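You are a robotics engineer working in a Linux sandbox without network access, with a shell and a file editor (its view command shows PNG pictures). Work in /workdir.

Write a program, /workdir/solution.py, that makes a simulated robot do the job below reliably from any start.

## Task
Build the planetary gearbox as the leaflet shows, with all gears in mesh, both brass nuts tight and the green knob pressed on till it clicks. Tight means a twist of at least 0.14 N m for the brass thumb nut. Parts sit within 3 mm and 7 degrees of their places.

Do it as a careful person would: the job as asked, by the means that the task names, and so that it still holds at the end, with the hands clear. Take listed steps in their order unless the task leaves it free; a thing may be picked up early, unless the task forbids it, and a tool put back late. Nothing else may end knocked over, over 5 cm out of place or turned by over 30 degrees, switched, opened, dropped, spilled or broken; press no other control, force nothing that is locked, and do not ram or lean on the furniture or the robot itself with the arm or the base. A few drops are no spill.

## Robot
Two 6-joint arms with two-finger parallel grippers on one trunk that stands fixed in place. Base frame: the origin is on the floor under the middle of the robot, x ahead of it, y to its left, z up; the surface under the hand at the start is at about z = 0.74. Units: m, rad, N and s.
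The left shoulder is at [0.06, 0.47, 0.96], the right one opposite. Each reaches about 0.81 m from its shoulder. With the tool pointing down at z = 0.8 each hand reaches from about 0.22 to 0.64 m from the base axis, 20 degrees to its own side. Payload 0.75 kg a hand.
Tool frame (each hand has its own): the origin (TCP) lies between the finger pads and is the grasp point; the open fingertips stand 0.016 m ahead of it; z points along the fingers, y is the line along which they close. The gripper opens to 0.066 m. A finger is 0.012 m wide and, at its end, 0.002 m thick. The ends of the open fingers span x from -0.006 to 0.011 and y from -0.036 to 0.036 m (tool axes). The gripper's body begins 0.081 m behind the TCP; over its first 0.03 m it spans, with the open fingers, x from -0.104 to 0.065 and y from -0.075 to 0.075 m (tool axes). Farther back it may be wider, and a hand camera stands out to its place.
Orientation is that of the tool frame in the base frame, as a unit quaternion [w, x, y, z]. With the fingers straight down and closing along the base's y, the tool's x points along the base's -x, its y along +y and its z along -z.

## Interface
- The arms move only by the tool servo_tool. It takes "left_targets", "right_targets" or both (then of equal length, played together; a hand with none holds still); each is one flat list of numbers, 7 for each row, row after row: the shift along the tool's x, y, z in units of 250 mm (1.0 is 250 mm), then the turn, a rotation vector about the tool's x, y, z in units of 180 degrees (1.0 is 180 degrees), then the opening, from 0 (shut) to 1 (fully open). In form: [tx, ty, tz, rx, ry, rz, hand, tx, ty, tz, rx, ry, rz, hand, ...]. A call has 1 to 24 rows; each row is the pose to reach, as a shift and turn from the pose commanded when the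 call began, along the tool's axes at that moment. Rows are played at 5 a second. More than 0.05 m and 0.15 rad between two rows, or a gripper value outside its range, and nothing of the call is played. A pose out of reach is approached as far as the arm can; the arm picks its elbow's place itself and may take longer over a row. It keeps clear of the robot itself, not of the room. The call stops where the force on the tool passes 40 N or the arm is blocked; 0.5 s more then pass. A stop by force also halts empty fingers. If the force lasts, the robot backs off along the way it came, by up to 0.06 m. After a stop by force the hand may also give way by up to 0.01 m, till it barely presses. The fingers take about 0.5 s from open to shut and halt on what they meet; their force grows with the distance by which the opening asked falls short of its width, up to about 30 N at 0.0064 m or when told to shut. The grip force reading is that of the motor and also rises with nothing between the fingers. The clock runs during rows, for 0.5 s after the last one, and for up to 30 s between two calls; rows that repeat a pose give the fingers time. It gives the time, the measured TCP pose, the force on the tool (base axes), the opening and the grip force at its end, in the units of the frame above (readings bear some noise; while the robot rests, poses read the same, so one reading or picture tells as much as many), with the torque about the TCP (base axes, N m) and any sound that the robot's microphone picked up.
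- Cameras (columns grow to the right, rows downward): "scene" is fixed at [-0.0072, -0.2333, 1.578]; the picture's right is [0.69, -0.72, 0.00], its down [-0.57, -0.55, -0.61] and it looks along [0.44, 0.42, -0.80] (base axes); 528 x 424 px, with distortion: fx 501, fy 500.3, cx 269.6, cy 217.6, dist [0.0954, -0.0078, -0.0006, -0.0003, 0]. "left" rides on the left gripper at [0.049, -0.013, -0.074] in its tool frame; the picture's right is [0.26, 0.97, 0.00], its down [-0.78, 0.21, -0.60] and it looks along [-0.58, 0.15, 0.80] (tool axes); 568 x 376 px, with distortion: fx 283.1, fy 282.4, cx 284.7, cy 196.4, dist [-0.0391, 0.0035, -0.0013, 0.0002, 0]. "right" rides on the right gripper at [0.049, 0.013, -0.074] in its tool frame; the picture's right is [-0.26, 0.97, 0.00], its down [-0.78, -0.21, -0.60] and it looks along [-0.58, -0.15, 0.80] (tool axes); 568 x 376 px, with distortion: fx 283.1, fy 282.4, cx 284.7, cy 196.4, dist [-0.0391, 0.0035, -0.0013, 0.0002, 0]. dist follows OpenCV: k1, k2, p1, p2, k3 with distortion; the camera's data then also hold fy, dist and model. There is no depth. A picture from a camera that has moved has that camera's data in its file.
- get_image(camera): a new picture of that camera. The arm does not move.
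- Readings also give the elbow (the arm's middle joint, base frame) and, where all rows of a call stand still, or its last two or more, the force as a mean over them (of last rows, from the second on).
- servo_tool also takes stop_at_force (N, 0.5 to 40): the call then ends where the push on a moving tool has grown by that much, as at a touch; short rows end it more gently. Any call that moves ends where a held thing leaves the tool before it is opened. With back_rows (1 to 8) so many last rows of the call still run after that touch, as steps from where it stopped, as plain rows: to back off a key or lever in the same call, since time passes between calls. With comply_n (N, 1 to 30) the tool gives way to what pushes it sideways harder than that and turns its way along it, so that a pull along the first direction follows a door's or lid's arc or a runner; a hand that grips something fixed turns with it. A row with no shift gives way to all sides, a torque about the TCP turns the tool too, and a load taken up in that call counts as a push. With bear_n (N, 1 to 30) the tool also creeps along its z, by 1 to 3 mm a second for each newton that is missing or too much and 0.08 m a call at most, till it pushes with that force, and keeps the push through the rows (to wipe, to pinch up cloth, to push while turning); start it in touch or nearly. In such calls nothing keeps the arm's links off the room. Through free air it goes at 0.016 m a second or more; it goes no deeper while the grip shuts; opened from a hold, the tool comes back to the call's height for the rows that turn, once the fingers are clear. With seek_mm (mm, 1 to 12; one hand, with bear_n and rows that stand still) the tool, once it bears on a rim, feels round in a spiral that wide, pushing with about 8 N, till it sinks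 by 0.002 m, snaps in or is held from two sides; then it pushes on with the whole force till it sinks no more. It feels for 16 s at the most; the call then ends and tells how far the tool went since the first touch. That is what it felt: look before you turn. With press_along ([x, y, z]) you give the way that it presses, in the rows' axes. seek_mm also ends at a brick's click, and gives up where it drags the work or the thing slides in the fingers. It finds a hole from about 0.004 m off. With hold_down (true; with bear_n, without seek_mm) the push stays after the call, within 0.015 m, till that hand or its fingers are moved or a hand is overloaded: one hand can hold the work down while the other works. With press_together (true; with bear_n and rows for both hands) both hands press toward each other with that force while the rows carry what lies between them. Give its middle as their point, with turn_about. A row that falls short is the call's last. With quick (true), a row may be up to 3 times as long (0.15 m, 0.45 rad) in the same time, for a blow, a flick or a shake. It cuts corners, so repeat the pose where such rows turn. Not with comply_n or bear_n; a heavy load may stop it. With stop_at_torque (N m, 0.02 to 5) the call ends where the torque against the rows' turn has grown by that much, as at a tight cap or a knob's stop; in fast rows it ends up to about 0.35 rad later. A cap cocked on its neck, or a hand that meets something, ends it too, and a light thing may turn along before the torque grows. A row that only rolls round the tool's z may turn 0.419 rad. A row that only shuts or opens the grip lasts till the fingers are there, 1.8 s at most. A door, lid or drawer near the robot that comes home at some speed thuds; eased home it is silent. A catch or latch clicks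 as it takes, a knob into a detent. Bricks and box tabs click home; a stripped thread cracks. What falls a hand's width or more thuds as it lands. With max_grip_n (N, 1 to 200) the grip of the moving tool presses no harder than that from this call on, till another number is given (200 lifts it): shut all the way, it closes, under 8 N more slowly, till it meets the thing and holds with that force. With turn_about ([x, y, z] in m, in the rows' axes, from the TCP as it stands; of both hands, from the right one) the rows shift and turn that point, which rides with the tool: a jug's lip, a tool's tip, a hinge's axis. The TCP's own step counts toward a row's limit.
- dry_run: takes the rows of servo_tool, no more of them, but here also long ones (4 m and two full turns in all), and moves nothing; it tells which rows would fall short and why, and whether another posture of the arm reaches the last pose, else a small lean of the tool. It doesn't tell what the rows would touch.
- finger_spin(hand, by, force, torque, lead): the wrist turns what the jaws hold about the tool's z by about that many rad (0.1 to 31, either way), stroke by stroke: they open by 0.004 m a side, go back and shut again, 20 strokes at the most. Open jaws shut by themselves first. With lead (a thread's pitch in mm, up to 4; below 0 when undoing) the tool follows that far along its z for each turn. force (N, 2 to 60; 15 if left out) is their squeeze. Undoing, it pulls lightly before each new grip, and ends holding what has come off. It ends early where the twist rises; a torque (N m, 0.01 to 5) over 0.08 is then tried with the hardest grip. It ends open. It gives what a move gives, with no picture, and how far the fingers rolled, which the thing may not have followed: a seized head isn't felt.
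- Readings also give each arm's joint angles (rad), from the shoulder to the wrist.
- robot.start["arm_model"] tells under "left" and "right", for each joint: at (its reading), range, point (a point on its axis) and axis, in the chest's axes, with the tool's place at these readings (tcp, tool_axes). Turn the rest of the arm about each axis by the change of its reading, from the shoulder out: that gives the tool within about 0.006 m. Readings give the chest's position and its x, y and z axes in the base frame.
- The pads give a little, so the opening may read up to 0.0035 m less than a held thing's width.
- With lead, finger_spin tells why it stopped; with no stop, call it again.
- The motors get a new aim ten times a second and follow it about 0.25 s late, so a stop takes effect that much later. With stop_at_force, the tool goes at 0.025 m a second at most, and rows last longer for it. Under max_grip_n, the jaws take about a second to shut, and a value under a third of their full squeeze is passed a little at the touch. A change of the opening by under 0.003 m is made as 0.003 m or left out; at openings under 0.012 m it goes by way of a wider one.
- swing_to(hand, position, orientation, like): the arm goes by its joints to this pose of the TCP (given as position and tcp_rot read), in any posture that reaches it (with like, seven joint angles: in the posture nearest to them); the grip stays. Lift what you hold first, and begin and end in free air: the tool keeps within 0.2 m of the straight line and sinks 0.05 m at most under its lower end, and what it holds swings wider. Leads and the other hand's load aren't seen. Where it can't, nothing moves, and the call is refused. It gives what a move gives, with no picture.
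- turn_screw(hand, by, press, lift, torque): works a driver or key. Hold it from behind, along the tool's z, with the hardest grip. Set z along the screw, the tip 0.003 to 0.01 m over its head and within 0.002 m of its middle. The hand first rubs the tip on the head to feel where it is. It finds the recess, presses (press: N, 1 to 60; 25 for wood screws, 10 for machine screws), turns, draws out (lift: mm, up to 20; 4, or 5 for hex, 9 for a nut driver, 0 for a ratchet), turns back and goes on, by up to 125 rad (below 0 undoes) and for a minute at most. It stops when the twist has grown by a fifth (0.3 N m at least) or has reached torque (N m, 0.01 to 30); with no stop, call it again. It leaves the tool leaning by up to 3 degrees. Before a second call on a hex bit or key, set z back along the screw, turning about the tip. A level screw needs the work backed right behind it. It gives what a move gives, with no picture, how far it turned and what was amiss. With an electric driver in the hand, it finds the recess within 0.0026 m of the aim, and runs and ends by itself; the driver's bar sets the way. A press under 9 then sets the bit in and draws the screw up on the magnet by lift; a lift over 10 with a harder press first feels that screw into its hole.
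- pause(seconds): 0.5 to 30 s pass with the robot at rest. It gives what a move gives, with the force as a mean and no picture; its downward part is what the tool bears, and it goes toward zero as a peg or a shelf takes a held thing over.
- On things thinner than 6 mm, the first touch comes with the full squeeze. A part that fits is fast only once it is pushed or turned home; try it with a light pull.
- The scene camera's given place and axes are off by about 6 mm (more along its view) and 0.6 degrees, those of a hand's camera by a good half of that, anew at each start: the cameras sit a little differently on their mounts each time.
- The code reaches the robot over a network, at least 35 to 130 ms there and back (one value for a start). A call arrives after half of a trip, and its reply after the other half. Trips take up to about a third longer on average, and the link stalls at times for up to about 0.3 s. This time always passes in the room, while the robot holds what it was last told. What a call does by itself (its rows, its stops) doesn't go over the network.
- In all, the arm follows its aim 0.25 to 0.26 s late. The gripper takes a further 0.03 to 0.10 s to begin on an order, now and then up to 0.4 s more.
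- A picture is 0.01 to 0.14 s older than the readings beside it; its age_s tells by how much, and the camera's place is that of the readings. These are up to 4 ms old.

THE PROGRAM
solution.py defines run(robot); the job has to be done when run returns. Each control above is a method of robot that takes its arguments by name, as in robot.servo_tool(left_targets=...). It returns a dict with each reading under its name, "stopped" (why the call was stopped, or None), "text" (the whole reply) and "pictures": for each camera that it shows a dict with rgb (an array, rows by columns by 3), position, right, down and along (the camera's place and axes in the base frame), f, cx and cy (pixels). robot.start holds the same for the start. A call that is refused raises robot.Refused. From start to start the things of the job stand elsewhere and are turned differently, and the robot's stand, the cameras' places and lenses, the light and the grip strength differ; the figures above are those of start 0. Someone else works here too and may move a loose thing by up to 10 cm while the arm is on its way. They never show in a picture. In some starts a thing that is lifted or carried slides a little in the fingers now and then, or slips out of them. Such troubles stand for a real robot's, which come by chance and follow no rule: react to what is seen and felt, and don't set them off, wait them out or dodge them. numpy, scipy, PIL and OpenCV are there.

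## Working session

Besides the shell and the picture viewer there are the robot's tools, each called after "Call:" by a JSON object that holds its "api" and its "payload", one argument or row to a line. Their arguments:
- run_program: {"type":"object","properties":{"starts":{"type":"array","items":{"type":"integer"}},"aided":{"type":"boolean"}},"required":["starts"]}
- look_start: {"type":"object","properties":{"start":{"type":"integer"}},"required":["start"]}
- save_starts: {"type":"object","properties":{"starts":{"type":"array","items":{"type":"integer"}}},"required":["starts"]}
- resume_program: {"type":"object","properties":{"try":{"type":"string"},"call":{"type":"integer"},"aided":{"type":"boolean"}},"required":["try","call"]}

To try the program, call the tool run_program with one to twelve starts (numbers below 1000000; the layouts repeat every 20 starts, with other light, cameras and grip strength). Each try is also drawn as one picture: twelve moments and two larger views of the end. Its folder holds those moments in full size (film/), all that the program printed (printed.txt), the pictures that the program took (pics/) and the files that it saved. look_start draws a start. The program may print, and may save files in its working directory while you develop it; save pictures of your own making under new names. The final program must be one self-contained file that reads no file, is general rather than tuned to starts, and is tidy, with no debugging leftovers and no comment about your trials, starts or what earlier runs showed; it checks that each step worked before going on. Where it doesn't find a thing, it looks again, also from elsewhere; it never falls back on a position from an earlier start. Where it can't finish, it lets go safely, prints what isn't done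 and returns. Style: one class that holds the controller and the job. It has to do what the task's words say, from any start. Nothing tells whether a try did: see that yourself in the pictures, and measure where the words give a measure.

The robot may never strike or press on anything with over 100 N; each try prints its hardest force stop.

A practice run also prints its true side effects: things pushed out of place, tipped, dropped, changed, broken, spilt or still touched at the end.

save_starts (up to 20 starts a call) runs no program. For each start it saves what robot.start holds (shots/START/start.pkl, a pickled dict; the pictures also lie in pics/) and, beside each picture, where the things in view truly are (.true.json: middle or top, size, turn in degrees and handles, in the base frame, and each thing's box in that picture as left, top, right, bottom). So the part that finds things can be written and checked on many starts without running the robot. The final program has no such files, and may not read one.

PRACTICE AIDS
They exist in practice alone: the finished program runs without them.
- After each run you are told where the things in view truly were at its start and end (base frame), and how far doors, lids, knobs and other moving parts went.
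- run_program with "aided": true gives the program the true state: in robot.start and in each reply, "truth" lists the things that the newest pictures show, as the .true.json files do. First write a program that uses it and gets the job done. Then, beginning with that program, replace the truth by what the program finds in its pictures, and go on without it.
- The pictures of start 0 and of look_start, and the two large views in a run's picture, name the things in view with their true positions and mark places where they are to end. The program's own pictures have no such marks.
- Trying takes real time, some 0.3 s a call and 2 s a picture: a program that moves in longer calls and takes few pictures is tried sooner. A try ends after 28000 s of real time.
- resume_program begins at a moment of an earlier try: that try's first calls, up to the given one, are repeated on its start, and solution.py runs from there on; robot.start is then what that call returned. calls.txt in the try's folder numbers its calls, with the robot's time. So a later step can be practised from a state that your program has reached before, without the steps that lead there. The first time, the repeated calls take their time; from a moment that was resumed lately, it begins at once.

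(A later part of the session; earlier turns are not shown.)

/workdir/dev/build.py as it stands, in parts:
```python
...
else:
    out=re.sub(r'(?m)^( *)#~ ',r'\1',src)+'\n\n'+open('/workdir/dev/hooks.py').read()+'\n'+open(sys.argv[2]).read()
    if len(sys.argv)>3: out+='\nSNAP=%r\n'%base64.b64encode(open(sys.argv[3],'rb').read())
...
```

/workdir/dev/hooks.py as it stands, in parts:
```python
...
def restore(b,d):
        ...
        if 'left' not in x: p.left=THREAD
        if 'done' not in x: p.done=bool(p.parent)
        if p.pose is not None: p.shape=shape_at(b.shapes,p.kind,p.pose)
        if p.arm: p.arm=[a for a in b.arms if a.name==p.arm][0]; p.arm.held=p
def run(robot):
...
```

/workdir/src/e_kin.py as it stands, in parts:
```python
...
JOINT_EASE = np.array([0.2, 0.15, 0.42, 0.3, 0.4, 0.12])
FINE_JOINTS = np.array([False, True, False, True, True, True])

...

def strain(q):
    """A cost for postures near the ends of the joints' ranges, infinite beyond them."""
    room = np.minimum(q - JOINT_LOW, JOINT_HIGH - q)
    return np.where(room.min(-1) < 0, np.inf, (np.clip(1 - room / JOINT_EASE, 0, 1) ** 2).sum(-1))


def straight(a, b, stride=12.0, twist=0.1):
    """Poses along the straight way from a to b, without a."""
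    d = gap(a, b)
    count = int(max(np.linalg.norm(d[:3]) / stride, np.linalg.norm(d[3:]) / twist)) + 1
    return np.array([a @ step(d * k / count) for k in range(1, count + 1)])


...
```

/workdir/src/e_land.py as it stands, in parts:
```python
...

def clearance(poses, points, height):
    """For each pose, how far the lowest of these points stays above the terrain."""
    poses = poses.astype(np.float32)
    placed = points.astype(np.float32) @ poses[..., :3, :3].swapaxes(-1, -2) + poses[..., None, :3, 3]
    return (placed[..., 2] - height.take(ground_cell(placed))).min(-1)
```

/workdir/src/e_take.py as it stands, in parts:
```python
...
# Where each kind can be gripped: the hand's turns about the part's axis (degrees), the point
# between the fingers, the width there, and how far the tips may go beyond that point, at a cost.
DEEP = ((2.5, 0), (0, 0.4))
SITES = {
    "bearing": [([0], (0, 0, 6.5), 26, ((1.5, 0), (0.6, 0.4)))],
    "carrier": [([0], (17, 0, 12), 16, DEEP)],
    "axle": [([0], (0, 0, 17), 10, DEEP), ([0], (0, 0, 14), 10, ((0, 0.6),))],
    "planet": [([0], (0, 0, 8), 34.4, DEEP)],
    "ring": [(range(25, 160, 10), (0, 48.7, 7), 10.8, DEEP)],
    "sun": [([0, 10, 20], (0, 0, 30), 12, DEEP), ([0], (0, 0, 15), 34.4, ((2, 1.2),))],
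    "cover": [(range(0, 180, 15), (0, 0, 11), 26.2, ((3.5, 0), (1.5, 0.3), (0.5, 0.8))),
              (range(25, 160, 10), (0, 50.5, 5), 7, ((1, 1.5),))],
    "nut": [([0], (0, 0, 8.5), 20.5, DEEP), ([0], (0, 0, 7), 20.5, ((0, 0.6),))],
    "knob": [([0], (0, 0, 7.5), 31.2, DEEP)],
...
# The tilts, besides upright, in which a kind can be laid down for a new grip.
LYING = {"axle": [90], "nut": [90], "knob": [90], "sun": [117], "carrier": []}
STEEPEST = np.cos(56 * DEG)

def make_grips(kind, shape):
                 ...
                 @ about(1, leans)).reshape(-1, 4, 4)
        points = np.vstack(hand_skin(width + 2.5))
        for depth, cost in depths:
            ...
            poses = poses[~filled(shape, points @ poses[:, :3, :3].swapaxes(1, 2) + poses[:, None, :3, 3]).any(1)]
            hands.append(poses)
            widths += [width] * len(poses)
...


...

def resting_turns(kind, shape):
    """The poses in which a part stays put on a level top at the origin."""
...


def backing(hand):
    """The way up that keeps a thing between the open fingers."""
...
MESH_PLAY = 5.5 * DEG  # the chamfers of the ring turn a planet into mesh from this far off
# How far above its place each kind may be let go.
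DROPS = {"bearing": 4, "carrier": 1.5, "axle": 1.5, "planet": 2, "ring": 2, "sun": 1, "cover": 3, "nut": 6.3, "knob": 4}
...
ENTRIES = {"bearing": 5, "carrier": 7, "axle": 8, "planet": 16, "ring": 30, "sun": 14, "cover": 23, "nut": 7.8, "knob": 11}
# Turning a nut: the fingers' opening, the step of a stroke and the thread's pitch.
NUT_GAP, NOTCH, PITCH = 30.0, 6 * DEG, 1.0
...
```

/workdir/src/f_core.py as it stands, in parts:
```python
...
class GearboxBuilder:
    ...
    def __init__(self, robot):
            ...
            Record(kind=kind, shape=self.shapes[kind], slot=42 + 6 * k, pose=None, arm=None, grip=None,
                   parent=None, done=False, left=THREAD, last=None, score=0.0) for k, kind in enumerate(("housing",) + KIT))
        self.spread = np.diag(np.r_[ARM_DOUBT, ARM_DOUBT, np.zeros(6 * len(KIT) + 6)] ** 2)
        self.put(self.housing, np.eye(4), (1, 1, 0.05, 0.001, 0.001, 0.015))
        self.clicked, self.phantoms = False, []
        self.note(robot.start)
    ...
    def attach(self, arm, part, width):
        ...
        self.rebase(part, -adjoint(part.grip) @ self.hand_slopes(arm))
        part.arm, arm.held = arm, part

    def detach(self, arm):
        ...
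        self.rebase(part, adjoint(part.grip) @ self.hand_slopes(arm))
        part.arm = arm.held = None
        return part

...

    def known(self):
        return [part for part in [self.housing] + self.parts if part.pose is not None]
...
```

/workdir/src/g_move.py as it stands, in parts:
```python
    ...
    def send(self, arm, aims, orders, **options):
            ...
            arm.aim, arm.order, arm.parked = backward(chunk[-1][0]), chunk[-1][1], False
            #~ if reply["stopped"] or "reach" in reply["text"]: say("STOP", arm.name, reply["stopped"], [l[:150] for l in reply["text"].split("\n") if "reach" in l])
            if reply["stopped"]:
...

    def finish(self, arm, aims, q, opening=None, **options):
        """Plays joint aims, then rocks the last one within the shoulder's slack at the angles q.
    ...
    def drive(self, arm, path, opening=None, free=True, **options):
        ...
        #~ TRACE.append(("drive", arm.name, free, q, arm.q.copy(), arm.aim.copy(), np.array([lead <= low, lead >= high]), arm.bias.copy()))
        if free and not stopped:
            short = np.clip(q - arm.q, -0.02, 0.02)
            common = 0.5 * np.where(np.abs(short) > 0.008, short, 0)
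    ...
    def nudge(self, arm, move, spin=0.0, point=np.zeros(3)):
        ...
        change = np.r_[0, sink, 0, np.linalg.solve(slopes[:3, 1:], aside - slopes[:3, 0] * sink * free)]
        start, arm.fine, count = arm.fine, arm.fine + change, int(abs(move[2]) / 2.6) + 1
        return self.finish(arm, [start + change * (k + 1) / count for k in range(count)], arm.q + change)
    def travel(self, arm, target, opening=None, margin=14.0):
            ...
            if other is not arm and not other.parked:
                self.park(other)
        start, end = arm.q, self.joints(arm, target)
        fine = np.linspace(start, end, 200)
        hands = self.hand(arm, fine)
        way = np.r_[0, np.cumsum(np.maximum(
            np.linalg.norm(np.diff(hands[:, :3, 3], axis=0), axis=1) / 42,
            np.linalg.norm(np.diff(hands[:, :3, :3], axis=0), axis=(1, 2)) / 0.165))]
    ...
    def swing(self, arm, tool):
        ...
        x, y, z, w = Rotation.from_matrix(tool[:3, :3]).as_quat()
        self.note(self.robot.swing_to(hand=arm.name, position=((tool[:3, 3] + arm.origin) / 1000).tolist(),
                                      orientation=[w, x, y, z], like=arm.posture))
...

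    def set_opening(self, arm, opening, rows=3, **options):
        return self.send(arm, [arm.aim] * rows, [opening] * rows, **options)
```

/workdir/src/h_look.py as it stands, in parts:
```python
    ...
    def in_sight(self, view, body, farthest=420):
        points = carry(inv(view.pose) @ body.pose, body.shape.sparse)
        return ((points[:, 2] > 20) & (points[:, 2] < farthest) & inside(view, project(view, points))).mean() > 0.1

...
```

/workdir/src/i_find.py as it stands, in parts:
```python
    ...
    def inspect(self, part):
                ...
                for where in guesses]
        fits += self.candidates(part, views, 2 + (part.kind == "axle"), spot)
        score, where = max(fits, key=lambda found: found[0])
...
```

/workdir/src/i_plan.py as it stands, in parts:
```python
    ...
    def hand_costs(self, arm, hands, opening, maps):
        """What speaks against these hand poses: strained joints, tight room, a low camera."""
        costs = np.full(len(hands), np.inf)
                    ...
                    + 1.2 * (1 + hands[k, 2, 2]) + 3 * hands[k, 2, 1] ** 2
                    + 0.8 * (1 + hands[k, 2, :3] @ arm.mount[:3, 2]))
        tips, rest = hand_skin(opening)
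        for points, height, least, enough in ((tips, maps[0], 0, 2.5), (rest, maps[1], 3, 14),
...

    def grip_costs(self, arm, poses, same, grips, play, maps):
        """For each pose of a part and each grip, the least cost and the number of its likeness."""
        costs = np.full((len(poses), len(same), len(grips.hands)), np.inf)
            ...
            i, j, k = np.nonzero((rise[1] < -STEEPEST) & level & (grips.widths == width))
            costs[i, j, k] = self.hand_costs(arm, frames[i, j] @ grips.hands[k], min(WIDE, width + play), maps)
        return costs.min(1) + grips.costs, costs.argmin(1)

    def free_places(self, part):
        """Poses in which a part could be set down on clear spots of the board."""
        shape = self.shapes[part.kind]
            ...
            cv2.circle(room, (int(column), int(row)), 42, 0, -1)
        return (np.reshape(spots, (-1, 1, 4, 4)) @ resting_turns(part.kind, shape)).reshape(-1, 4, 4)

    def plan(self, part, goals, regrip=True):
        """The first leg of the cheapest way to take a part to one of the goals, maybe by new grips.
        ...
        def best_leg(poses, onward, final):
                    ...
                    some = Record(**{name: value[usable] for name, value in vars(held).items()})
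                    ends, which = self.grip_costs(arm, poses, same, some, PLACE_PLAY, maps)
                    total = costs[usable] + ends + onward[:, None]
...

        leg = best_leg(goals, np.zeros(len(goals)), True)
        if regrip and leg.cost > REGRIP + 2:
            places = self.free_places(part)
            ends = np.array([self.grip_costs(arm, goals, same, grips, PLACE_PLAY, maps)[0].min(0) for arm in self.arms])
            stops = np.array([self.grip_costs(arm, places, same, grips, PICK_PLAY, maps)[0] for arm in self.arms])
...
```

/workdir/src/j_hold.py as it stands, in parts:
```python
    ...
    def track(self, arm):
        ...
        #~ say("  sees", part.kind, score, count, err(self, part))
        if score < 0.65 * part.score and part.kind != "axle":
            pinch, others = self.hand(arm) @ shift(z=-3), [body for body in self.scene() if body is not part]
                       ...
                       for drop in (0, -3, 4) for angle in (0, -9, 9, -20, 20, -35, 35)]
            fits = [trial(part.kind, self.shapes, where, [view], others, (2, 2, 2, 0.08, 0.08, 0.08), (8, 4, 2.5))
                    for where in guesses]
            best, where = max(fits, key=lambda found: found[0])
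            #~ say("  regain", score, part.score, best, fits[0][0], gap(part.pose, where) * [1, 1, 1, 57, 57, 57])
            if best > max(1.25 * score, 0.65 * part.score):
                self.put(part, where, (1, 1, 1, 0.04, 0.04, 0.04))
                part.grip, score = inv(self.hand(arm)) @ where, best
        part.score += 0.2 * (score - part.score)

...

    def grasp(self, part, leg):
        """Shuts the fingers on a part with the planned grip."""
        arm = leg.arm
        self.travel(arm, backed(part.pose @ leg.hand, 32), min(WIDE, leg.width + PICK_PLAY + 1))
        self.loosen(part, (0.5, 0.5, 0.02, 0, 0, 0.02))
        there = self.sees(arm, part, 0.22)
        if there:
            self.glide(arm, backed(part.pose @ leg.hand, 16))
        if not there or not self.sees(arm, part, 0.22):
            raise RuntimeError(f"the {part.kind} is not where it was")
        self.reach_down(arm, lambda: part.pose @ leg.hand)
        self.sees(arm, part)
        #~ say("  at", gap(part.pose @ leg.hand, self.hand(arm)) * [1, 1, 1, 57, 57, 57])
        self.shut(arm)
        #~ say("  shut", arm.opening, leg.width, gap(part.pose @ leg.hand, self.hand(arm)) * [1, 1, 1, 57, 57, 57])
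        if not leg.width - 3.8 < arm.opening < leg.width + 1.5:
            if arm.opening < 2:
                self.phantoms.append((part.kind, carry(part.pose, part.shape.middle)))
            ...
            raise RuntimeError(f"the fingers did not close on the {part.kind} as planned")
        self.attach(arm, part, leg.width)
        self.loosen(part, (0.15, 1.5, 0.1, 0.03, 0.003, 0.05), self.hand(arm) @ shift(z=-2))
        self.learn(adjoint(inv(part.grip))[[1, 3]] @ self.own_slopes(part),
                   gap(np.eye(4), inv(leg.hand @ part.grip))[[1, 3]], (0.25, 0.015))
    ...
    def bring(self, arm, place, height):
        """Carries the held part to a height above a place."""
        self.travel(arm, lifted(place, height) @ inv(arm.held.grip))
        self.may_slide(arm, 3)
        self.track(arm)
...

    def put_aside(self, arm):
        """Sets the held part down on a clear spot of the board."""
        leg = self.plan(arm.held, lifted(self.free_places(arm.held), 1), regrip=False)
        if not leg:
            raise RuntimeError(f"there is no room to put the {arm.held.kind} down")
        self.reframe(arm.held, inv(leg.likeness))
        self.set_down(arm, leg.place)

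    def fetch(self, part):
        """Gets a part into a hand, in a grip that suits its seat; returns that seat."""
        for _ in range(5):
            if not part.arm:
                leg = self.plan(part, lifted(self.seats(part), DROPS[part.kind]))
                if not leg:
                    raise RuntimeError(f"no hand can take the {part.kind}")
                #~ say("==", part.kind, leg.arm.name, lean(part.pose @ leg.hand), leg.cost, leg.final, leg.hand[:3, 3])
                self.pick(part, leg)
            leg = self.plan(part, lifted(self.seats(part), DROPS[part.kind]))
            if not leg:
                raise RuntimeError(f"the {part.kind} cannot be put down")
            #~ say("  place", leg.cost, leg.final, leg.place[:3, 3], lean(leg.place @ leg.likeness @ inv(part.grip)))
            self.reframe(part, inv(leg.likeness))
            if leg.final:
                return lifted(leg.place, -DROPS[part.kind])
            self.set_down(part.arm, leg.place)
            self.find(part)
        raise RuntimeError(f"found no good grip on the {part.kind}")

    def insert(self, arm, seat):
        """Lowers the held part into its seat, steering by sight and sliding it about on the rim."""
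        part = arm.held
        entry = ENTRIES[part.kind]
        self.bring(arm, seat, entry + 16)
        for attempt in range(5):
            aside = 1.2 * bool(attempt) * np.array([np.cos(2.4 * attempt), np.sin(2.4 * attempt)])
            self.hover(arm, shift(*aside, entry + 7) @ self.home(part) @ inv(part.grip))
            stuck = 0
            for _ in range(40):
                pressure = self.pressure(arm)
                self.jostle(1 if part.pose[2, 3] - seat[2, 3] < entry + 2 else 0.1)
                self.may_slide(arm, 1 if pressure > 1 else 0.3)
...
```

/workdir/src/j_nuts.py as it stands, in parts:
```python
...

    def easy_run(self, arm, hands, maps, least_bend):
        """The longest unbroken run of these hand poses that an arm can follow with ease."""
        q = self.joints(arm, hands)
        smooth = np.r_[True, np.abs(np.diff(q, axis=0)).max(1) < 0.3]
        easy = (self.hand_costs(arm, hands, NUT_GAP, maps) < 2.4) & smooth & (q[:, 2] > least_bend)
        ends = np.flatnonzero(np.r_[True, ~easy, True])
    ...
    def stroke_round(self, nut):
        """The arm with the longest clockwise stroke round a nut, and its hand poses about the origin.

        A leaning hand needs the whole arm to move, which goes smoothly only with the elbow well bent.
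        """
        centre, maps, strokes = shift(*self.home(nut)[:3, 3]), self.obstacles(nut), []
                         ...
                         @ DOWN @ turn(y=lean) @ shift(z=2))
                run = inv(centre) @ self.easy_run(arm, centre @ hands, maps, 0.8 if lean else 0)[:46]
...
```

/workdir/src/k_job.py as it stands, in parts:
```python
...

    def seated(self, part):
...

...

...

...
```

View /workdir/v/a.png

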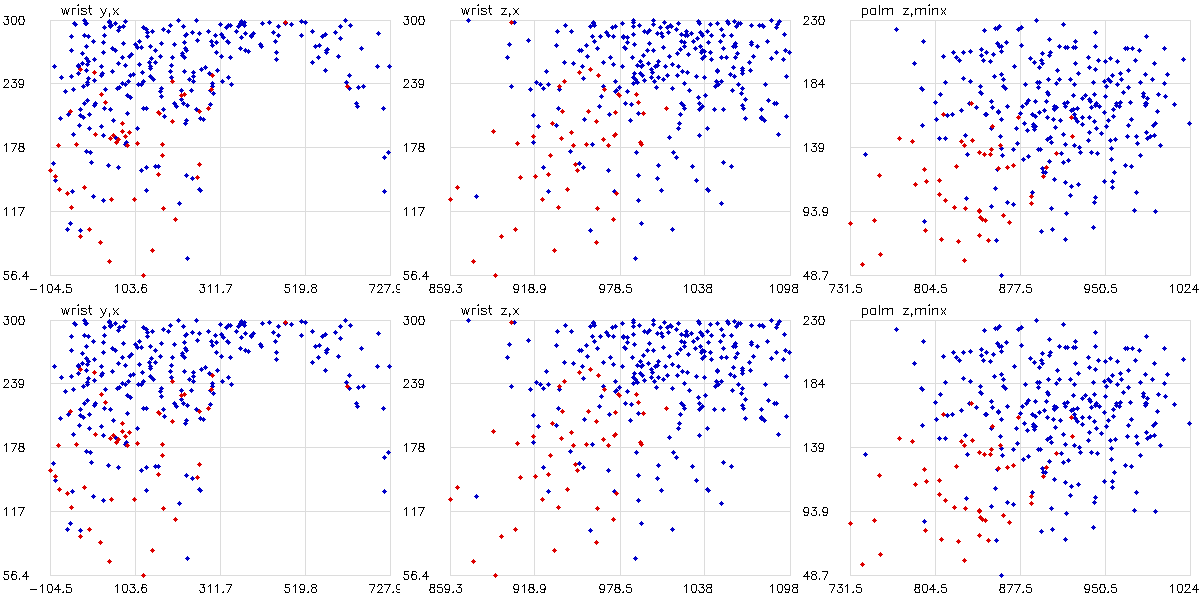

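```bash
cd /workdir; cat > dev/t27.py <<'E'
from core import *
import pickle,collections,re
D=[d for d in pickle.load(open(f'/workdir/runs/034_start103/body.pkl','rb')) if 'body' in d[2] or 'every' in d[2]]
bad=np.array(['body' in t for _,_,t in D]); T=np.array([d[0] for d in D]); T[:,:3,3]+=[60,470,960]; H=T@TIP
print([d[2][:330] for d in D if 'body' in d[2]][:2])
sets={'all':PALM_SKIN,'palm':PALM_SKIN[PALM_SKIN[:,2]>-135],'axis':np.array([(0,0,-z) for z in range(60,230,10)],float)}
for x0 in (-60,-30,0,30):
  for r in (40,70): sets[f'box{x0},{r}']=np.array([(x0+a*r,b*r,-z) for a in(-1,0,1) for b in (-1,0,1) for z in (100,130,160)]+[(0,0,-216),(0,0,-190)],float)
for name,S in sets.items():
    P=np.array([carry(h,S) for h in H]); best=[]
    for X in range(0,260,10):
      for Z in range(860,1040,10):
        d=np.hypot(np.maximum(P[:,:,0]-X,0),np.maximum(P[:,:,2]-Z,0)).min(1)
        for thr in range(5,140,5): best.append((2*((d>thr)&bad).sum()+((d<=thr)&~bad).sum(),X,Z,thr,((d>thr)&bad).sum(),((d<=thr)&~bad).sum()))
    print(name,[int(v) for v in min(best)])
W=np.array([carry(t,(0,0,-200)) for t in T]); Q=np.array([d[1] for d in D])
for k in np.flatnonzero(bad&(W[:,0]>205)): print(W[k].round(),T[k,:3,3].round(),Q[k].round(2),T[k,:3,0].round(1))
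E
cd dev; python t27.py
```

```text
["left hand would fall short: row 1 (row 1: the arm would meet the robot's body; short by 0.03 m and 0.052 rad; no clear posture reaches the last pose from here; it does with the tool turned by [0.0, 0.262, 0.0] rad about the base axes)", "left hand would fall short: row 1 (row 1: the arm would meet the robot's body; short by 0.03 m and 0.07 rad; no clear posture reaches the last pose from here; it does with the tool turned by [-0.017, 0.262, 0.0] rad about the base axes)"]
all [28, 130, 860, 15, 7, 14]
palm [28, 130, 860, 15, 8, 12]
axis [15, 230, 860, 10, 4, 7]
box-60,40 [44, 200, 880, 10, 7, 30]
box-60,70 [43, 160, 860, 20, 6, 31]
box-30,40 [23, 180, 860, 20, 5, 13]
box-30,70 [32, 140, 860, 30, 2, 28]
box0,40 [22, 160, 860, 25, 7, 8]
box0,70 [26, 130, 860, 20, 7, 12]
box30,40 [44, 170, 870, 10, 15, 14]
box30,70 [46, 100, 880, 25, 16, 14]
[228. 218. 978.] [226. 216. 778.] [-0.98  0.29  2.29 -0.02  0.56 -1.8 ] [-0.7 -0.7  0. ]
[250.   4. 950.] [253.  66. 760.] [-1.18  0.81  1.38  0.14  1.24  0.38] [0.1 0.9 0.3]
[210. 164. 995.] [234. 140. 798.] [-1.11  0.32  2.14  0.11  0.53 -0.41] [-0.7  0.7 -0.2]
[229.  22. 978.] [230. 115. 800.] [-1.21  0.69  1.51  0.17  1.4   0.3 ] [0.  0.9 0.5]
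[297. 472. 903.] [216. 345. 771.] [ 0.01  0.48  2.51 -0.89  0.94 -0.16] [-0.4 -0.6  0.8]
[221.  31. 992.] [228.  43. 792.] [-1.22  0.63  1.57  0.06  0.99 -2.35] [-0.5 -0.9 -0.1]
[212. 261. 957.] [247. 347. 779.] [-0.94  0.28  2.46  0.6   0.77 -2.64] [-0.3 -0.8 -0.5]
[241. 195. 940.] [251. 304. 772.] [-0.99  0.46  2.19  0.41  1.01  0.36] [0.1 0.8 0.5]
[253. -29. 958.] [230. -59. 761.] [-1.2   0.9   1.17 -0.19  0.98 -2.01] [-0.6 -0.8  0.2]
[211. 161. 975.] [217. 298. 830.] [-1.12  0.38  2.13  0.34  1.34  0.29] [0.  0.7 0.7]
[236. 624. 936.] [236. 483. 793.] [ 0.72  0.33  2.54 -0.69  0.97  2.89] [ 0.   0.7 -0.7]
[247. 293. 964.] [220. 425. 816.] [-0.76  0.25  2.46  0.44  1.12  0.27] [-0.1  0.7  0.7]
[ 215.  284. 1011.] [222. 337. 818.] [-0.88  0.04  2.5   0.27  0.81 -2.53] [-0.1 -1.  -0.3]
[229. 224. 990.] [227. 221. 790.] [-0.97  0.24  2.3  -0.03  0.6  -1.93] [-0.6 -0.8  0. ]
[233. 291. 968.] [231. 282. 768.] [-0.8   0.22  2.49 -0.1   0.41  1.11] [ 0.2  1.  -0. ]
[212. -55. 938.] [229. 106. 819.] [-1.29  0.97  1.09  0.34  1.96 -2.77] [-0.1 -0.6 -0.8]
```

```bash
cd /workdir; grep "sees bearing" runs/033_start102/said.txt | cut -c1-110; python dev/see.py 033_start102 bearing 82,92,99,103 55 2.7
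```

```text
[67]   sees bearing 0.70 299 err [-0.1 -0.   0. ] true [-40. 112.   4.] tilt 0/0
[69]   sees bearing 0.63 317 err [-0. -0.  0.] true [-40. 112.   4.] tilt 0/0
[73]   sees bearing 0.64 339 err [ 0. -0.  0.] true [-40. 112.   4.] tilt 0/0
[76]   sees bearing 0.67 315 err [ 0.4 -0.   0.7] true [-41. 112.  28.] tilt 1/0
[79]   sees bearing 0.66 282 err [-0.  -0.6  0.8] true [ 3.  0. 31.] tilt 3/1
[81]   sees bearing 0.67 278 err [0.6 0.2 0.3] true [ 1. -1. 22.] tilt 1/1
[83]   sees bearing 0.68 287 err [ 0.7 -0.6  0.8] true [ 0.  0. 19.] tilt 1/2
[85]   sees bearing 0.67 291 err [ 0.6 -0.6  0.1] true [ 0.  1. 17.] tilt 1/1
[87]   sees bearing 0.66 291 err [ 0.7 -0.4  0.4] true [-1.  1. 14.] tilt 1/1
[89]   sees bearing 0.66 296 err [ 0.5  0.1 -0.2] true [ 0. -1. 14.] tilt 2/2
[91]   sees bearing 0.67 305 err [0.5 0.  0.6] true [ 0. -1. 13.] tilt 2/2
[93]   sees bearing 0.67 304 err [ 0.5 -0.8  0. ] true [ 0.  0. 12.] tilt 3/2
[95]   sees bearing 0.67 308 err [ 0.6 -0.9 -0.1] true [ 0.  0. 12.] tilt 3/2
[97]   sees bearing 0.68 306 err [ 0.6  0.  -0. ] true [ 0. -1. 12.] tilt 4/2
[99]   sees bearing 0.66 308 err [ 0.6 -0.  -0.1] true [ 0. -1. 12.] tilt 4/2
[103]   sees bearing 0.78 279 err [ 0.4 -0.3  2.1] true [ 0. -1. 10.] tilt 3/0
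99 (0.6554964576938065, 308) [(0.65, 306)]
103 (0.7831549235901923, 279) [(0.76, 276)]
end of tape
```

View /workdir/v/a.png

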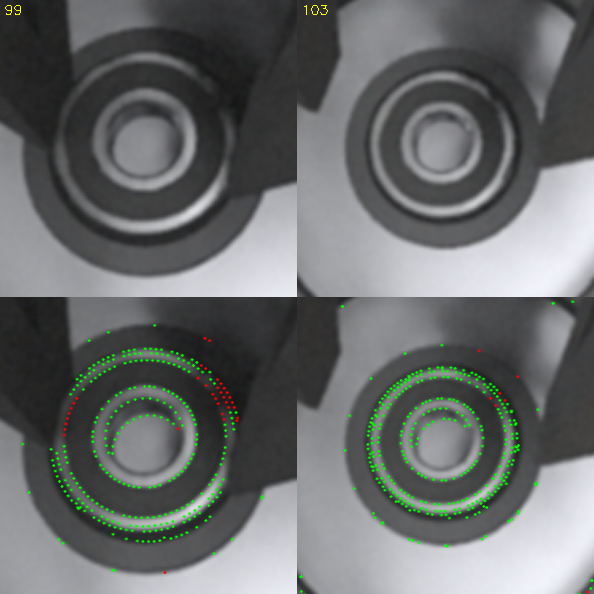

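```bash
cd /workdir; cat dev/sub.py; cp -r src /tmp/src_033; PYTHONPATH=dev:$PYTHONPATH python - <<'E'
from sub import *
# --- terrain: chunked clearance
between('e_land.py','def clearance',None,'''def clearance(poses, points, height):
    """For each pose, how far the lowest of these points stays above the terrain."""
    if poses.ndim == 3 and len(poses) > 300:
        return np.concatenate([clearance(poses[k:k + 300], points, height) for k in range(0, len(poses), 300)])
    poses = poses.astype(np.float32)
    placed = points.astype(np.float32) @ poses[..., :3, :3].swapaxes(-1, -2) + poses[..., None, :3, 3]
    return (placed[..., 2] - height.take(ground_cell(placed))).min(-1)

''')
# --- strain: stretch and trunk
between('e_kin.py','def strain','def straight','''def strain(q):
    """A cost for postures that stretch the arm, crowd the trunk or near the joints' ends; infinite beyond these."""
    room = np.minimum(q - JOINT_LOW, JOINT_HIGH - q)
    palm = forward(q) @ [0, 0, -95, 1]
    leeway = np.hypot(np.maximum(palm[..., 0] - TRUNK[0], 0), np.maximum(palm[..., 2] - TRUNK[1], 0))
    cost = ((np.clip(1 - room / JOINT_EASE, 0, 1) ** 2).sum(-1) + 3 * np.clip((0.82 - q[..., 2]) / 0.3, 0, 9) ** 2
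            + 3 * np.clip(2 - leeway / 30, 0, 2) ** 2)
    return np.where(room.min(-1) < 0, np.inf, cost)


''')
sub('e_kin.py','FINE_JOINTS =','TRUNK = (165, -100)  # from the shoulder: the hand must stay ahead of this x or above this z\nFINE_JOINTS =')
# --- grips
sub('e_take.py','''# between the fingers, the width there, and how far the tips may go beyond that point, at a cost.
DEEP = ((2.5, 0), (0, 0.4))''','''# between the fingers, the width there, and where the tips may be from that point (aside, beyond, cost).
DEEP = ((0, 2.5, 0), (0, 0, 0.4))''')
sub('e_take.py','((1.5, 0), (0.6, 0.4)))','((0, 1.5, 0), (0, 0.6, 0.4), (3, 2, 0.3), (-3, 2, 0.3)))')
sub('e_take.py','(17, 0, 12), 16','(18, 0, 12), 16')
sub('e_take.py','10, ((0, 0.6),))','10, ((0, 0, 0.6),))')
sub('e_take.py','((2, 1.2),)','((0, 2, 1.2),)')
sub('e_take.py','((3.5, 0), (1.5, 0.3), (0.5, 0.8))','((0, 3.5, 0), (0, 1.5, 0.3), (0, 0.5, 0.8))')
sub('e_take.py','((1, 1.5),)','((0, 1, 1.5),)')
sub('e_take.py','20.5, ((0, 0.6),))','20.5, ((0, 0, 0.6),))')
sub('e_take.py','"sun": [117], "carrier": []}','"sun": [29, 117]}')
sub('e_take.py','np.cos(56 * DEG)','np.cos(63 * DEG)')
between('e_take.py','        points = np.vstack(hand_skin(width + 2.5))','            hands.append','''        tips, rest = hand_skin(width + 2.5)
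        points = np.vstack([tips + (1.5, 0, 0), tips - (1.5, 0, 0), rest])
        for aside, depth, cost in depths:
            poses = np.array([hand for hand in turns @ shift(aside, 0, depth) if not filled(shape, carry(hand, points)).any()])
''')
between('e_take.py','# How far above its place each kind may be let go.','# Turning a nut','''# For each kind, heights above its place: where it first meets what guides it there, where it may be
# let go, and up to where it counts as seated (a nut or the knob stands proud till it is made fast).
FITS = {kind: Record(entry=entry, drop=drop, seated=seated) for kind, entry, drop, seated in (
    ("bearing", 5, 3, 4), ("carrier", 7, 1.5, 3.5), ("axle", 8, 1.5, 5), ("planet", 16, 2, 4), ("ring", 30, 2, 2.2),
    ("sun", 14, 1, 4), ("cover", 23, 3, 2.5), ("nut", 7.8, 6.3, 8.2), ("knob", 11, 4, 8.2))}
''')
E
grep -n "DROPS\|PROUD\|ENTRIES\|STEEPEST" src/*.py | cut -c1-140
```

```text
def sub(f,a,b):
    p='/workdir/'+(f if '/' in f else 'src/'+f); s=open(p).read(); assert s.count(a)==1,(f,a,s.count(a)); open(p,'w').write(s.replace(a,b))
def between(f,a,b,new):
    p='/workdir/'+(f if '/' in f else 'src/'+f); s=open(p).read(); i=s.index(a); j=s.index(b,i) if b else len(s); open(p,'w').write(s[:i]+new+s[j:])
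src/e_take.py:22:STEEPEST = np.cos(63 * DEG)
src/i_plan.py:11:        k = np.flatnonzero(hands[:, 2, 2] < -STEEPEST)
src/i_plan.py:31:            i, j, k = np.nonzero((rise[1] < -STEEPEST) & level & (grips.widths == width))
src/j_hold.py:128:                leg = self.plan(part, lifted(self.seats(part), DROPS[part.kind]))
src/j_hold.py:133:            leg = self.plan(part, lifted(self.seats(part), DROPS[part.kind]))
src/j_hold.py:139:                return lifted(leg.place, -DROPS[part.kind])
src/j_hold.py:147:        entry = ENTRIES[part.kind]
src/j_hold.py:163:                if height < 0.6 or stuck >= 3 and height < min(entry - 1.3, DROPS[part.kind] + 0.5):
src/k_job.py:51:        off, proud = gap(self.home(part), part.pose), PROUD.get(part.kind, 0)
```

```bash
cd /workdir; PYTHONPATH=dev:$PYTHONPATH python - <<'E'
from sub import *
# --- core
sub('f_core.py','self.clicked, self.phantoms = False, []','self.clicked, self.phantoms, self.setbacks, self.intent = False, [], [], None')
sub('f_core.py','parent=None, done=False,','parent=None, done=False, pushed=False,')
sub('f_core.py','''        part.arm, arm.held = arm, part
''','''        part.arm, part.shape, arm.held = arm, self.shapes[part.kind], part
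''')
sub('f_core.py','''        part.arm = arm.held = None
''','''        part.arm, part.shape, arm.held = None, shape_at(self.shapes, part.kind, part.pose), None
''')
sub('f_core.py','''    def known(self):''','''    def faint(self, part):
        """Tells if a part shows only as a gleam, as a lying axle does."""
        return part.shape is self.shapes["streak"]

    def known(self):''')
# --- moving
between('g_move.py','            #~ if reply["stopped"] or','    def finish','''            stopped = reply["stopped"] or "out of reach" * ("out of reach" in reply["text"])
            #~ if stopped: say("STOP", arm.name, stopped[:90], arm.q, [l[50:150] for l in reply["text"].split("\\n") if "reach" in l])
            if stopped:
                arm.aim = arm.q.copy()
                if "force" in stopped or "reach" in stopped:
                    self.regain(arm)
            if arm.held and arm.opening < 0.5 * arm.held.width:
                part = self.detach(arm)
                self.forget(part)
                raise RuntimeError(f"the {part.kind} slipped out of the fingers")
            if stopped:
                return stopped
        return None

''')
sub('g_move.py','''        if free and not stopped:
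            short''','''        if free and not stopped and np.abs(q - arm.q).max() > 0.08:
            #~ say("ASTRAY", q - arm.q)
            self.regain(arm)
            return "astray"
        if free and not stopped:
            short''')
sub('g_move.py','''        start, arm.fine, count =''','''        change *= min(1.0, 0.08 / (np.abs(change).max() + 1e-9))
        start, arm.fine, count =''')
sub('g_move.py','''                self.park(other)
        start, end =''','''                self.park(other)
        return self.cross(arm, target, opening, margin) and self.cross(arm, target, opening, margin)

    def cross(self, arm, target, opening, margin):
        """One go at travelling; tells why it stopped, if it did."""
        start, end =''')
between('g_move.py','        self.note(self.robot.swing_to','    def set_opening','''        place = (tool[:3, 3] + arm.origin) / 1000
        reply = self.note(self.robot.swing_to(hand=arm.name, position=place.tolist(), orientation=[w, x, y, z],
                                              like=arm.posture))
        arm.aim = arm.q.copy() if reply["stopped"] else backward(tool)

    def regain(self, arm):
        """Makes the aim known again after the robot has changed it by an unknown amount."""
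        try:
            self.swing(arm, forward(arm.q + (slack(arm.q) + arm.bias).mean(0)))
        except self.robot.Refused:
            arm.aim = arm.q.copy()

''')
# --- looking
sub('h_look.py','''        points = carry(inv(view.pose) @ body.pose, body.shape.sparse)
''','''        if self.faint(body) and unit(view.pose[:3, 3] - body.pose[:3, 3])[2] < 0.75:
            return False
        points = carry(inv(view.pose) @ body.pose, body.shape.sparse)
''')
sub('i_find.py','''        fits += self.candidates(part, views, 2 +''','''        fits[1:] = [(1.08 * score, where) for score, where in fits[1:]]  # of like fits, the seat is the likelier
        fits += self.candidates(part, views, 2 +''')
# --- planning
sub('i_plan.py','''        """What speaks against these hand poses: strained joints, tight room, a low camera."""''',
 '''        """What speaks against these hand poses: strained joints, tight room, a low camera, earlier setbacks."""''')
sub('i_plan.py','''                    + 0.8 * (1 + hands[k, 2, :3] @ arm.mount[:3, 2]))
''','''                    + 0.8 * (1 + hands[k, 2, :3] @ arm.mount[:3, 2]) + 15 * leaning(hands[k], 55 * DEG))
        for hand in self.setbacks:
            costs[k] += 1.2 * np.exp(-(((hands[k] - hand) / [0.45, 0.45, 0.45, 15]) ** 2).sum((1, 2)))
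''')
sub('i_plan.py','''    def grip_costs(self, arm, poses, same, grips, play, maps):
        """For each pose of a part and each grip, the least cost and the number of its likeness."""''',
'''    def grip_costs(self, arm, poses, same, grips, play, maps, final=False):
        """For each pose of a part and each grip, the least cost and the number of its likeness.

        The final pose calls for fine steering, which a hand does badly when it leans far.
        """''')
sub('i_plan.py','''            costs[i, j, k] = self.hand_costs(arm, frames[i, j] @ grips.hands[k], min(WIDE, width + play), maps)
''','''            hands = frames[i, j] @ grips.hands[k]
            costs[i, j, k] = self.hand_costs(arm, hands, min(WIDE, width + play), maps) + 14 * final * leaning(hands, 44 * DEG)
''')
sub('i_plan.py','''    def free_places(self, part):
        """Poses in which a part could be set down on clear spots of the board."""''','''    def free_places(self, part, turns):
        """The poses in which a part, turned in these ways, would touch clear spots of the board."""''')
sub('i_plan.py','''        return (np.reshape(spots, (-1, 1, 4, 4)) @ resting_turns(part.kind, shape)).reshape(-1, 4, 4)
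''','''        turns = np.array([lifted(t, -carry(t, shape.cloud)[:, 2].min()) for t in turns @ shift(*-shape.middle)])
        return (np.reshape(spots, (-1, 1, 4, 4)) @ turns).reshape(-1, 4, 4)
''')
sub('i_plan.py','def plan(self, part, goals, regrip=True):','def plan(self, part, goals, regrip=True, direct=True):')
sub('i_plan.py','some, PLACE_PLAY, maps)','some, PLACE_PLAY, maps, final)')
sub('i_plan.py','''        leg = best_leg(goals, np.zeros(len(goals)), True)
''','''        leg = best_leg(goals, np.zeros(len(goals)), True) if direct else Record(cost=np.inf)
''')
sub('i_plan.py','places = self.free_places(part)','places = self.free_places(part, resting_turns(part.kind))')
sub('i_plan.py','''            ends = np.array([self.grip_costs(arm, goals, same, grips, PLACE_PLAY, maps)[0].min(0) for arm in self.arms])''',
'''            ends = np.array([self.grip_costs(arm, goals, same, grips, PLACE_PLAY, maps, True)[0].min(0)
                             for arm in self.arms])''')
between('e_take.py','def resting_turns','def backing','''def resting_turns(kind):
    """The turns in which a part stays put on a level top."""
    upright = about(2, np.arange(0, PERIODS[kind] or 0.1, 15 * DEG))
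    return np.array([*upright, *(turn(z=a * DEG) @ turn(y=t * DEG) for t in LYING.get(kind, []) for a in range(0, 360, 30))])


def leaning(hands, free):
    """How much farther than this angle the hands lean from straight down."""
    return np.maximum(np.arccos(np.clip(-hands[:, 2, 2], -1, 1)) - free, 0)


''')
# --- holding
between('j_hold.py','        if score < 0.65 * part.score and part.kind','            fits = [trial','''        if score < 0.65 * part.score:
            pinch, others = self.hand(arm) @ shift(z=-3), [body for body in self.scene() if body is not part]
            swivel = 0.1 if part.kind == "axle" else 1
            guesses = [lifted(pinch, -drop) @ turn(y=angle * DEG * swivel) @ inv(pinch) @ part.pose
                       for drop in (0, -3, 4) for angle in (0, -9, 9, -20, 20, -35, 35)]
''')
sub('j_hold.py','''            fits = [trial(part.kind, self.shapes, where, [view], others, (2, 2, 2, 0.08, 0.08, 0.08), (8, 4, 2.5))
                    for where in guesses]
''','''            sigma = np.repeat([2, 0.08 * swivel], 3)
            fits = [trial(part.kind, {**self.shapes, "streak": part.shape}, where, [view], others, sigma, (8, 4, 2.5))
                    for where in guesses]
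''')
sub('j_hold.py','''                self.put(part, where, (1, 1, 1, 0.04, 0.04, 0.04))
                part.grip, score = inv(self.hand(arm)) @ where, best
''','''                self.put(part, where, sigma / 2)
                part.grip, part.shape, score = inv(self.hand(arm)) @ where, self.shapes[part.kind], best
''')
between('j_hold.py','    def grasp','        #~ say("  shut"','''    def grasp(self, part, leg):
        """Shuts the fingers on a part with the planned grip."""
        arm, faint, self.intent = leg.arm, self.faint(part), part.pose @ leg.hand
        self.travel(arm, backed(self.intent, 32), min(WIDE, leg.width + PICK_PLAY + 1))
        self.loosen(part, (0.5, 0.5, 0.02, 0, 0, 0.02))
        there = self.sees(arm, part, 0.22) or faint
        if there:
            self.glide(arm, backed(part.pose @ leg.hand, 16))
        if not there or not (self.sees(arm, part, 0.22) or faint):
            raise RuntimeError(f"the {part.kind} is not where it was")
        self.reach_down(arm, lambda: part.pose @ leg.hand)
        self.sees(arm, part)
        #~ say("  at", gap(part.pose @ leg.hand, self.hand(arm)) * [1, 1, 1, 57, 57, 57])
        if np.linalg.norm(gap(part.pose @ leg.hand, self.hand(arm))[:3]) > 5.5:
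            raise RuntimeError(f"the fingers do not get round the {part.kind}")
        self.shut(arm)
''')
sub('j_hold.py','''        self.attach(arm, part, leg.width)
''','''        self.attach(arm, part, leg.width)
        self.loosen(part, faint * np.array([0.7, 0.7, 2.5, 0, 0, 0]))
''')
sub('j_hold.py','''        self.travel(arm, lifted(place, height) @ inv(arm.held.grip))
''','''        self.intent = place @ inv(arm.held.grip)
        self.travel(arm, lifted(self.intent, height))
''')
between('j_hold.py','    def put_aside',None,'''    def put_aside(self, arm):
        """Sets the held part down on a clear spot of the board: as it rests best, or else as it hangs."""
        part = arm.held
        resting, hanging = resting_turns(part.kind), about(2, np.arange(0, 360, 30) * DEG) @ pose(part.pose[:3, :3])
        for turns, height in ((resting, 1), (resting, 5), (hanging, 1), (hanging, 12)):
            leg = self.plan(part, lifted(self.free_places(part, turns), height), regrip=False)
            if leg:
                self.reframe(part, inv(leg.likeness))
                return self.set_down(arm, leg.place)
        raise RuntimeError(f"there is no room to put the {part.kind} down")

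    def fetch(self, part):
        """Gets a part into a hand, in a grip that suits its seat; returns that seat."""
        drop = FITS[part.kind].drop
        for _ in range(5):
            direct = not self.faint(part)  # a lying axle is stood up first, where it shows better
            if not part.arm:
                leg = self.plan(part, lifted(self.seats(part), drop), direct=direct)
                if not leg:
                    raise RuntimeError(f"no hand can take the {part.kind}")
                #~ say("==", part.kind, leg.arm.name, lean(part.pose @ leg.hand), leg.cost, leg.final, leg.hand[:3, 3])
                self.pick(part, leg)
            leg = self.plan(part, lifted(self.seats(part), drop), direct=direct)
            if not leg:
                raise RuntimeError(f"the {part.kind} cannot be taken to its place in this grip")
            #~ say("  place", leg.cost, leg.final, leg.place[:3, 3], lean(leg.place @ leg.likeness @ inv(part.grip)))
            self.reframe(part, inv(leg.likeness))
            if leg.final:
                return lifted(leg.place, -drop)
            self.set_down(part.arm, leg.place)
            self.find(part)
        raise RuntimeError(f"found no good grip on the {part.kind}")

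    def lower(self, arm, aside):
        """Lowers the held part by sight to this offset from its seat; tells if it got well in.

        A broad part is slid about on the rim. A slim one is not, as it would swivel in the fingers.
        """
        part, stuck = arm.held, 0
        fits, radius = FITS[part.kind], min(part.shape.hi[0], 13)
        for _ in range(40):
            pressure = self.pressure(arm)
            self.jostle(1 if gap(self.home(part), part.pose)[2] < fits.entry + 2 else 0.1)
            self.may_slide(arm, 1 if pressure > 1 else 0.3)
            self.track(arm)
            goal = self.home(part)
            off = goal[:3, 3] - part.pose[:3, 3]
            off, height, spin = off[:2], -off[2], heading(goal @ inv(part.pose))
            rim = height + radius * max(0.0, tilt(inv(goal) @ part.pose) - 3 * DEG)
            stuck = stuck + 1 if pressure > 1.8 else 0
            #~ say("   in", off, height, spin * 57, "tilt", tilt(inv(goal) @ part.pose) * 57, "F", pressure, stuck)
            if height < 0.6 or stuck >= 3 and rim < min(fits.entry - 1.3, fits.drop + 0.5):
                return True
            slim = part.kind in ("axle", "sun") and height > fits.entry - 2.4
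            if stuck > (2 if slim else 11):
                break
            if rim < fits.entry - 2.4:
                move = 0.6 * beyond(off, 1.2 - 0.2 * min(stuck, 5))
            elif stuck > 4:
                move = 0.9 * (off + 0.45 * np.sqrt(stuck - 4) * np.array([np.cos(1.9 * stuck), np.sin(1.9 * stuck)]))
            else:
                move = 0.9 * beyond(off + aside, 0.7) if stuck else 0.65 * (off + aside)
            wait = fits.entry + 0.8 < height < fits.entry + 3.5 and np.hypot(*(off + aside)) > 1.0
            sink = 0 if wait or pressure > 3.5 + 0.3 * stuck * (rim < fits.entry - 2.4) else 1.2 if stuck else 2.5
            self.nudge(arm, np.r_[move, -sink], 0.6 * spin, part.grip[:3, 3])
        return rim < fits.entry - 4 or rim < fits.entry - 0.7 and np.hypot(*off) < 0.5

    def insert(self, arm, seat):
        """Takes the held part to its seat; after each miss it lifts it and tries a little aside."""
        part, entry = arm.held, FITS[arm.held.kind].entry
        self.bring(arm, seat, entry + 16)
        for attempt in range(7 if part.kind == "axle" else 4):
            aside = np.sqrt(attempt) * np.array([np.cos(2.4 * attempt), np.sin(2.4 * attempt)])
            self.hover(arm, shift(*aside, entry + 7) @ self.home(part) @ inv(part.grip))
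            if self.lower(arm, aside):
                return
        raise RuntimeError(f"the {part.kind} does not go in")

    def take_in_place(self, part):
        """Grips a part where it sits, without lifting it; returns the arm."""
        leg = self.plan(part, part.pose[None], regrip=False)
        if not leg:
            raise RuntimeError(f"no hand can take the {part.kind}")
        self.grasp(part, leg)
        return leg.arm
''')
sub('j_nuts.py','def easy_run(self, arm, hands, maps, least_bend):','def easy_run(self, arm, hands, maps):')
sub('j_nuts.py','(q[:, 2] > least_bend)','(q[:, 2] > 0.8)')
sub('j_nuts.py',', maps, 0.8 if lean else 0)',', maps)')
sub('j_nuts.py','''        """The longest unbroken run of these hand poses that an arm can follow with ease."""''','''        """The longest unbroken run of these hand poses that an arm can follow with ease, its elbow well bent."""''')
sub('j_nuts.py','''hand poses about the origin.

        A leaning hand needs the whole arm to move, which goes smoothly only with the elbow well bent.
        """''','''hand poses about the origin."""''')
# --- job
between('k_job.py','    def seated','    def check_teeth','''    def misfit(self, part):
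        """How far a part's middle is aside from its seat and above it, and how the part is tilted and turned."""
        middle = shift(*part.shape.middle)
        off = gap(self.home(part) @ middle, part.pose @ middle)
        return np.hypot(*off[:2]), off[2], np.hypot(*off[3:5]), abs(off[5])

    def seated(self, part):
        """Tells if a part is seen to sit in its seat; if so, the filter takes it to sit just there."""
        aside, height, slant, spin = self.misfit(part)
        proud = part.kind in ("nut", "knob")
        #~ if aside < 20: say("  left", aside, height, slant * 57, spin * 57, err(self, part))
        if (aside > 2.2 or not -4 < height < FITS[part.kind].seated or part.kind == "planet" and spin > MESH_PLAY
                or slant > (12 if proud or part.kind == "axle" else 6.5) * DEG):
            return False
        self.pin(part, self.home(part), (0.1, 0.1, 9 if proud else 0.1, 0.005, 0.005, 9), self.bearer(part))
        part.parent = self.bearer(part)
        return True

    def halfway(self, part):
        """Tells if a part has stuck on its way into its seat, so that pushing is safer than pulling."""
        aside, height, slant, _ = self.misfit(part)
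        return aside < 3 and slant < 12 * DEG and FITS[part.kind].seated < height < FITS[part.kind].entry - 1

''')
between('k_job.py','        if not self.seated(part):\n            seat','            #~ snapshot(self, "in "','''        if not self.seated(part):
            part.left, part.pushed, self.clicked = THREAD, self.halfway(part) and not part.pushed, False
            if part.pushed:
                arm = self.take_in_place(part)
                self.lower(arm, np.zeros(2))
            else:
                seat = self.fetch(part)
                arm = part.arm
                #~ snapshot(self, "held " + part.kind); self.seat_now = seat
                self.insert(arm, seat)
''')
between('k_job.py','        leg = self.plan(knob','        if not self.clicked:\n            raise','''        arm = self.take_in_place(knob)
        self.press_on(arm)
        self.release(arm)
''')
sub('k_job.py','''                mishaps, shaken = mishaps + [part.slot], True
''','''                mishaps, shaken = mishaps + [part.slot], True
                if self.intent is not None:
                    self.setbacks.append(self.intent)
''')
sub('k_job.py','''                shaken = False
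                self.mount(part)''','''                shaken, self.intent = False, None
                self.mount(part)''')
sub('dev/hooks.py',"        if 'done' not in x","        if 'pushed' not in x: p.pushed=False\n        if 'done' not in x")
sub('dev/hooks.py',"if p.arm: p.arm=[a for a in b.arms if a.name==p.arm][0]; p.arm.held=p","if p.arm: p.arm=[a for a in b.arms if a.name==p.arm][0]; p.arm.held=p; p.shape=b.shapes[p.kind]")
E
sed -i 's/grep -v "reach\\|/grep -v "   reach\\|/' dev/lg.sh; cat dev/lg.sh; cat dev/t19.py
```

```text
#!/bin/bash
# compact log: lg.sh RUNGLOB [lines]
cat $(ls -d /workdir/runs/$1*|head -1)/said.txt | grep -v "   reach\|sees\|  at\|  shut\|SNAP\|found\|calib\|board\|  grip" | awk '/   in /{n++; last=$0; next} {if(n)print n" steps; last:",last; n=0; print} END{if(n)print n" steps; last:",last}' | tr -s ' ' | cut -c1-170 | tail -${2:-70}
from replay import *
import time
ns=code(); globals().update({k:v for k,v in ns.items() if k not in('run','print')})
D=pickle.load(open('dev/survey.pkl','rb'))
NAME={'bearing':'bearing','carrier':'carrier','axle':'axle','planet':'planet gear','ring':'ring gear','sun':'sun','cover':'cover','nut':'nut','knob':'knob'}
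class R: start=pickle.load(open('runs/010_start100/tape.pkl','rb'))['start']
t0=time.time(); b=GearboxBuilder(R); print('init',time.time()-t0,{k:len(g.hands) for k,g in b.grips.items()},[len(x) for x in hand_skin(20)])
def lean(h): return np.arctan2(h[2,0],-h[2,2])/DEG
try: POSES=pickle.load(open('dev/poses.pkl','rb'))
except Exception: POSES={}
for run in sys.argv[1:]:
    d=D['010_start'+run]; restore(b,d['snap'])
    if run not in POSES:
        V=[Record(**v) for v in d['views']]
        for v in V: v.image=v.image.astype(np.float32)
        for kind in CUES:
            for p,t in zip([p for p in b.parts if p.kind==kind],[t for t in d['truth'] if NAME[kind] in t['name']]):
                sc,w=best_pose(kind,b.shapes,(1,*t['at'][:2],int(kind=='axle' and 45<t['tilt']<135)),V,b.scene(),b.terrain()); b.put(p,w,np.ones(6))
        POSES[run]=[p.pose for p in b.parts]; pickle.dump(POSES,open('dev/poses.pkl','wb'))
    for p,w in zip(b.parts,POSES[run]):
        if w is not None: b.put(p,w,np.ones(6))
    print('==',run); n={}; t0=time.time()
    for p in b.parts:
        if p.pose is None: continue
        k=n[p.kind]=n.get(p.kind,-1)+1; C=b.parts[1].pose
        G={'bearing':lambda:[shift(z=6)],'carrier':lambda:[shift(z=7)@turn(z=a*DEG) for a in range(0,120,10)],'axle':lambda:[C@turn(z=k*120*DEG)@shift(30,0,9)],'planet':lambda:[C@turn(z=k*120*DEG)@shift(30,0,17)],
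           'ring':lambda:[shift(z=24)],'sun':lambda:[shift(z=17)],'cover':lambda:[shift(z=38)],'nut':lambda:[shift(0,62*(2*k-1),47)],'knob':lambda:[shift(z=52)]}[p.kind]()
        line=f'{p.kind[:4]}{tilt(p.pose)/DEG:.0f}:'
        for _ in range(4):
            L=b.plan(p,np.array(G))
            if L is None: line+=' NONE'; b.put(p,G[0],np.ones(6)); break
            same=likenesses(p.kind,b.shapes[p.kind]); 
            line+=f" {L.arm.name[0]}{lean(p.pose@L.hand):.0f}"+('' if L.final else f">({L.place[0,3]:.0f},{L.place[1,3]:.0f},t{tilt(L.place)/DEG:.0f})")+f" c{L.cost:.1f}"
            b.put(p,G[L.goal] if L.final else lifted(L.place,-1),np.ones(6))
            if L.final: break
        print(line,end=' | ')
    print(round(time.time()-t0),'s')
```

```bash
cd /workdir; sed -i 's/L=b.plan(p,np.array(G))/L=b.plan(p,lifted(np.array(G),FITS[p.kind].drop),direct=not b.faint(p))/' dev/t19.py; sed -i "s/^def lean(h)/import resource; print('MB',resource.getrusage(resource.RUSAGE_SELF).ru_maxrss\/\/1024)\ndef lean(h)/" dev/t19.py; echo "print('MB',resource.getrusage(resource.RUSAGE_SELF).ru_maxrss//1024)" >> dev/t19.py; python - <<'E'
import pickle
print(list(pickle.load(open('/workdir/dev/survey.pkl','rb')))); print(list(pickle.load(open('/workdir/dev/poses.pkl','rb'))))
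E
PYTHONPATH=dev python dev/t19.py 101 102 106 2>&1 | tail -12
```

```text
['010_start100', '010_start101', '010_start102', '010_start103', '010_start104', '010_start105', '010_start106', '010_start107', '010_start108', '010_start109']
['105', '101', '100', '102', '104']
Traceback (most recent call last):
  File "/workdir/dev/t19.py", line 1, in <module>
    from replay import *
  File "/workdir/dev/replay.py", line 4, in <module>
    import numpy as np,cv2
ModuleNotFoundError: No module named 'cv2'
```

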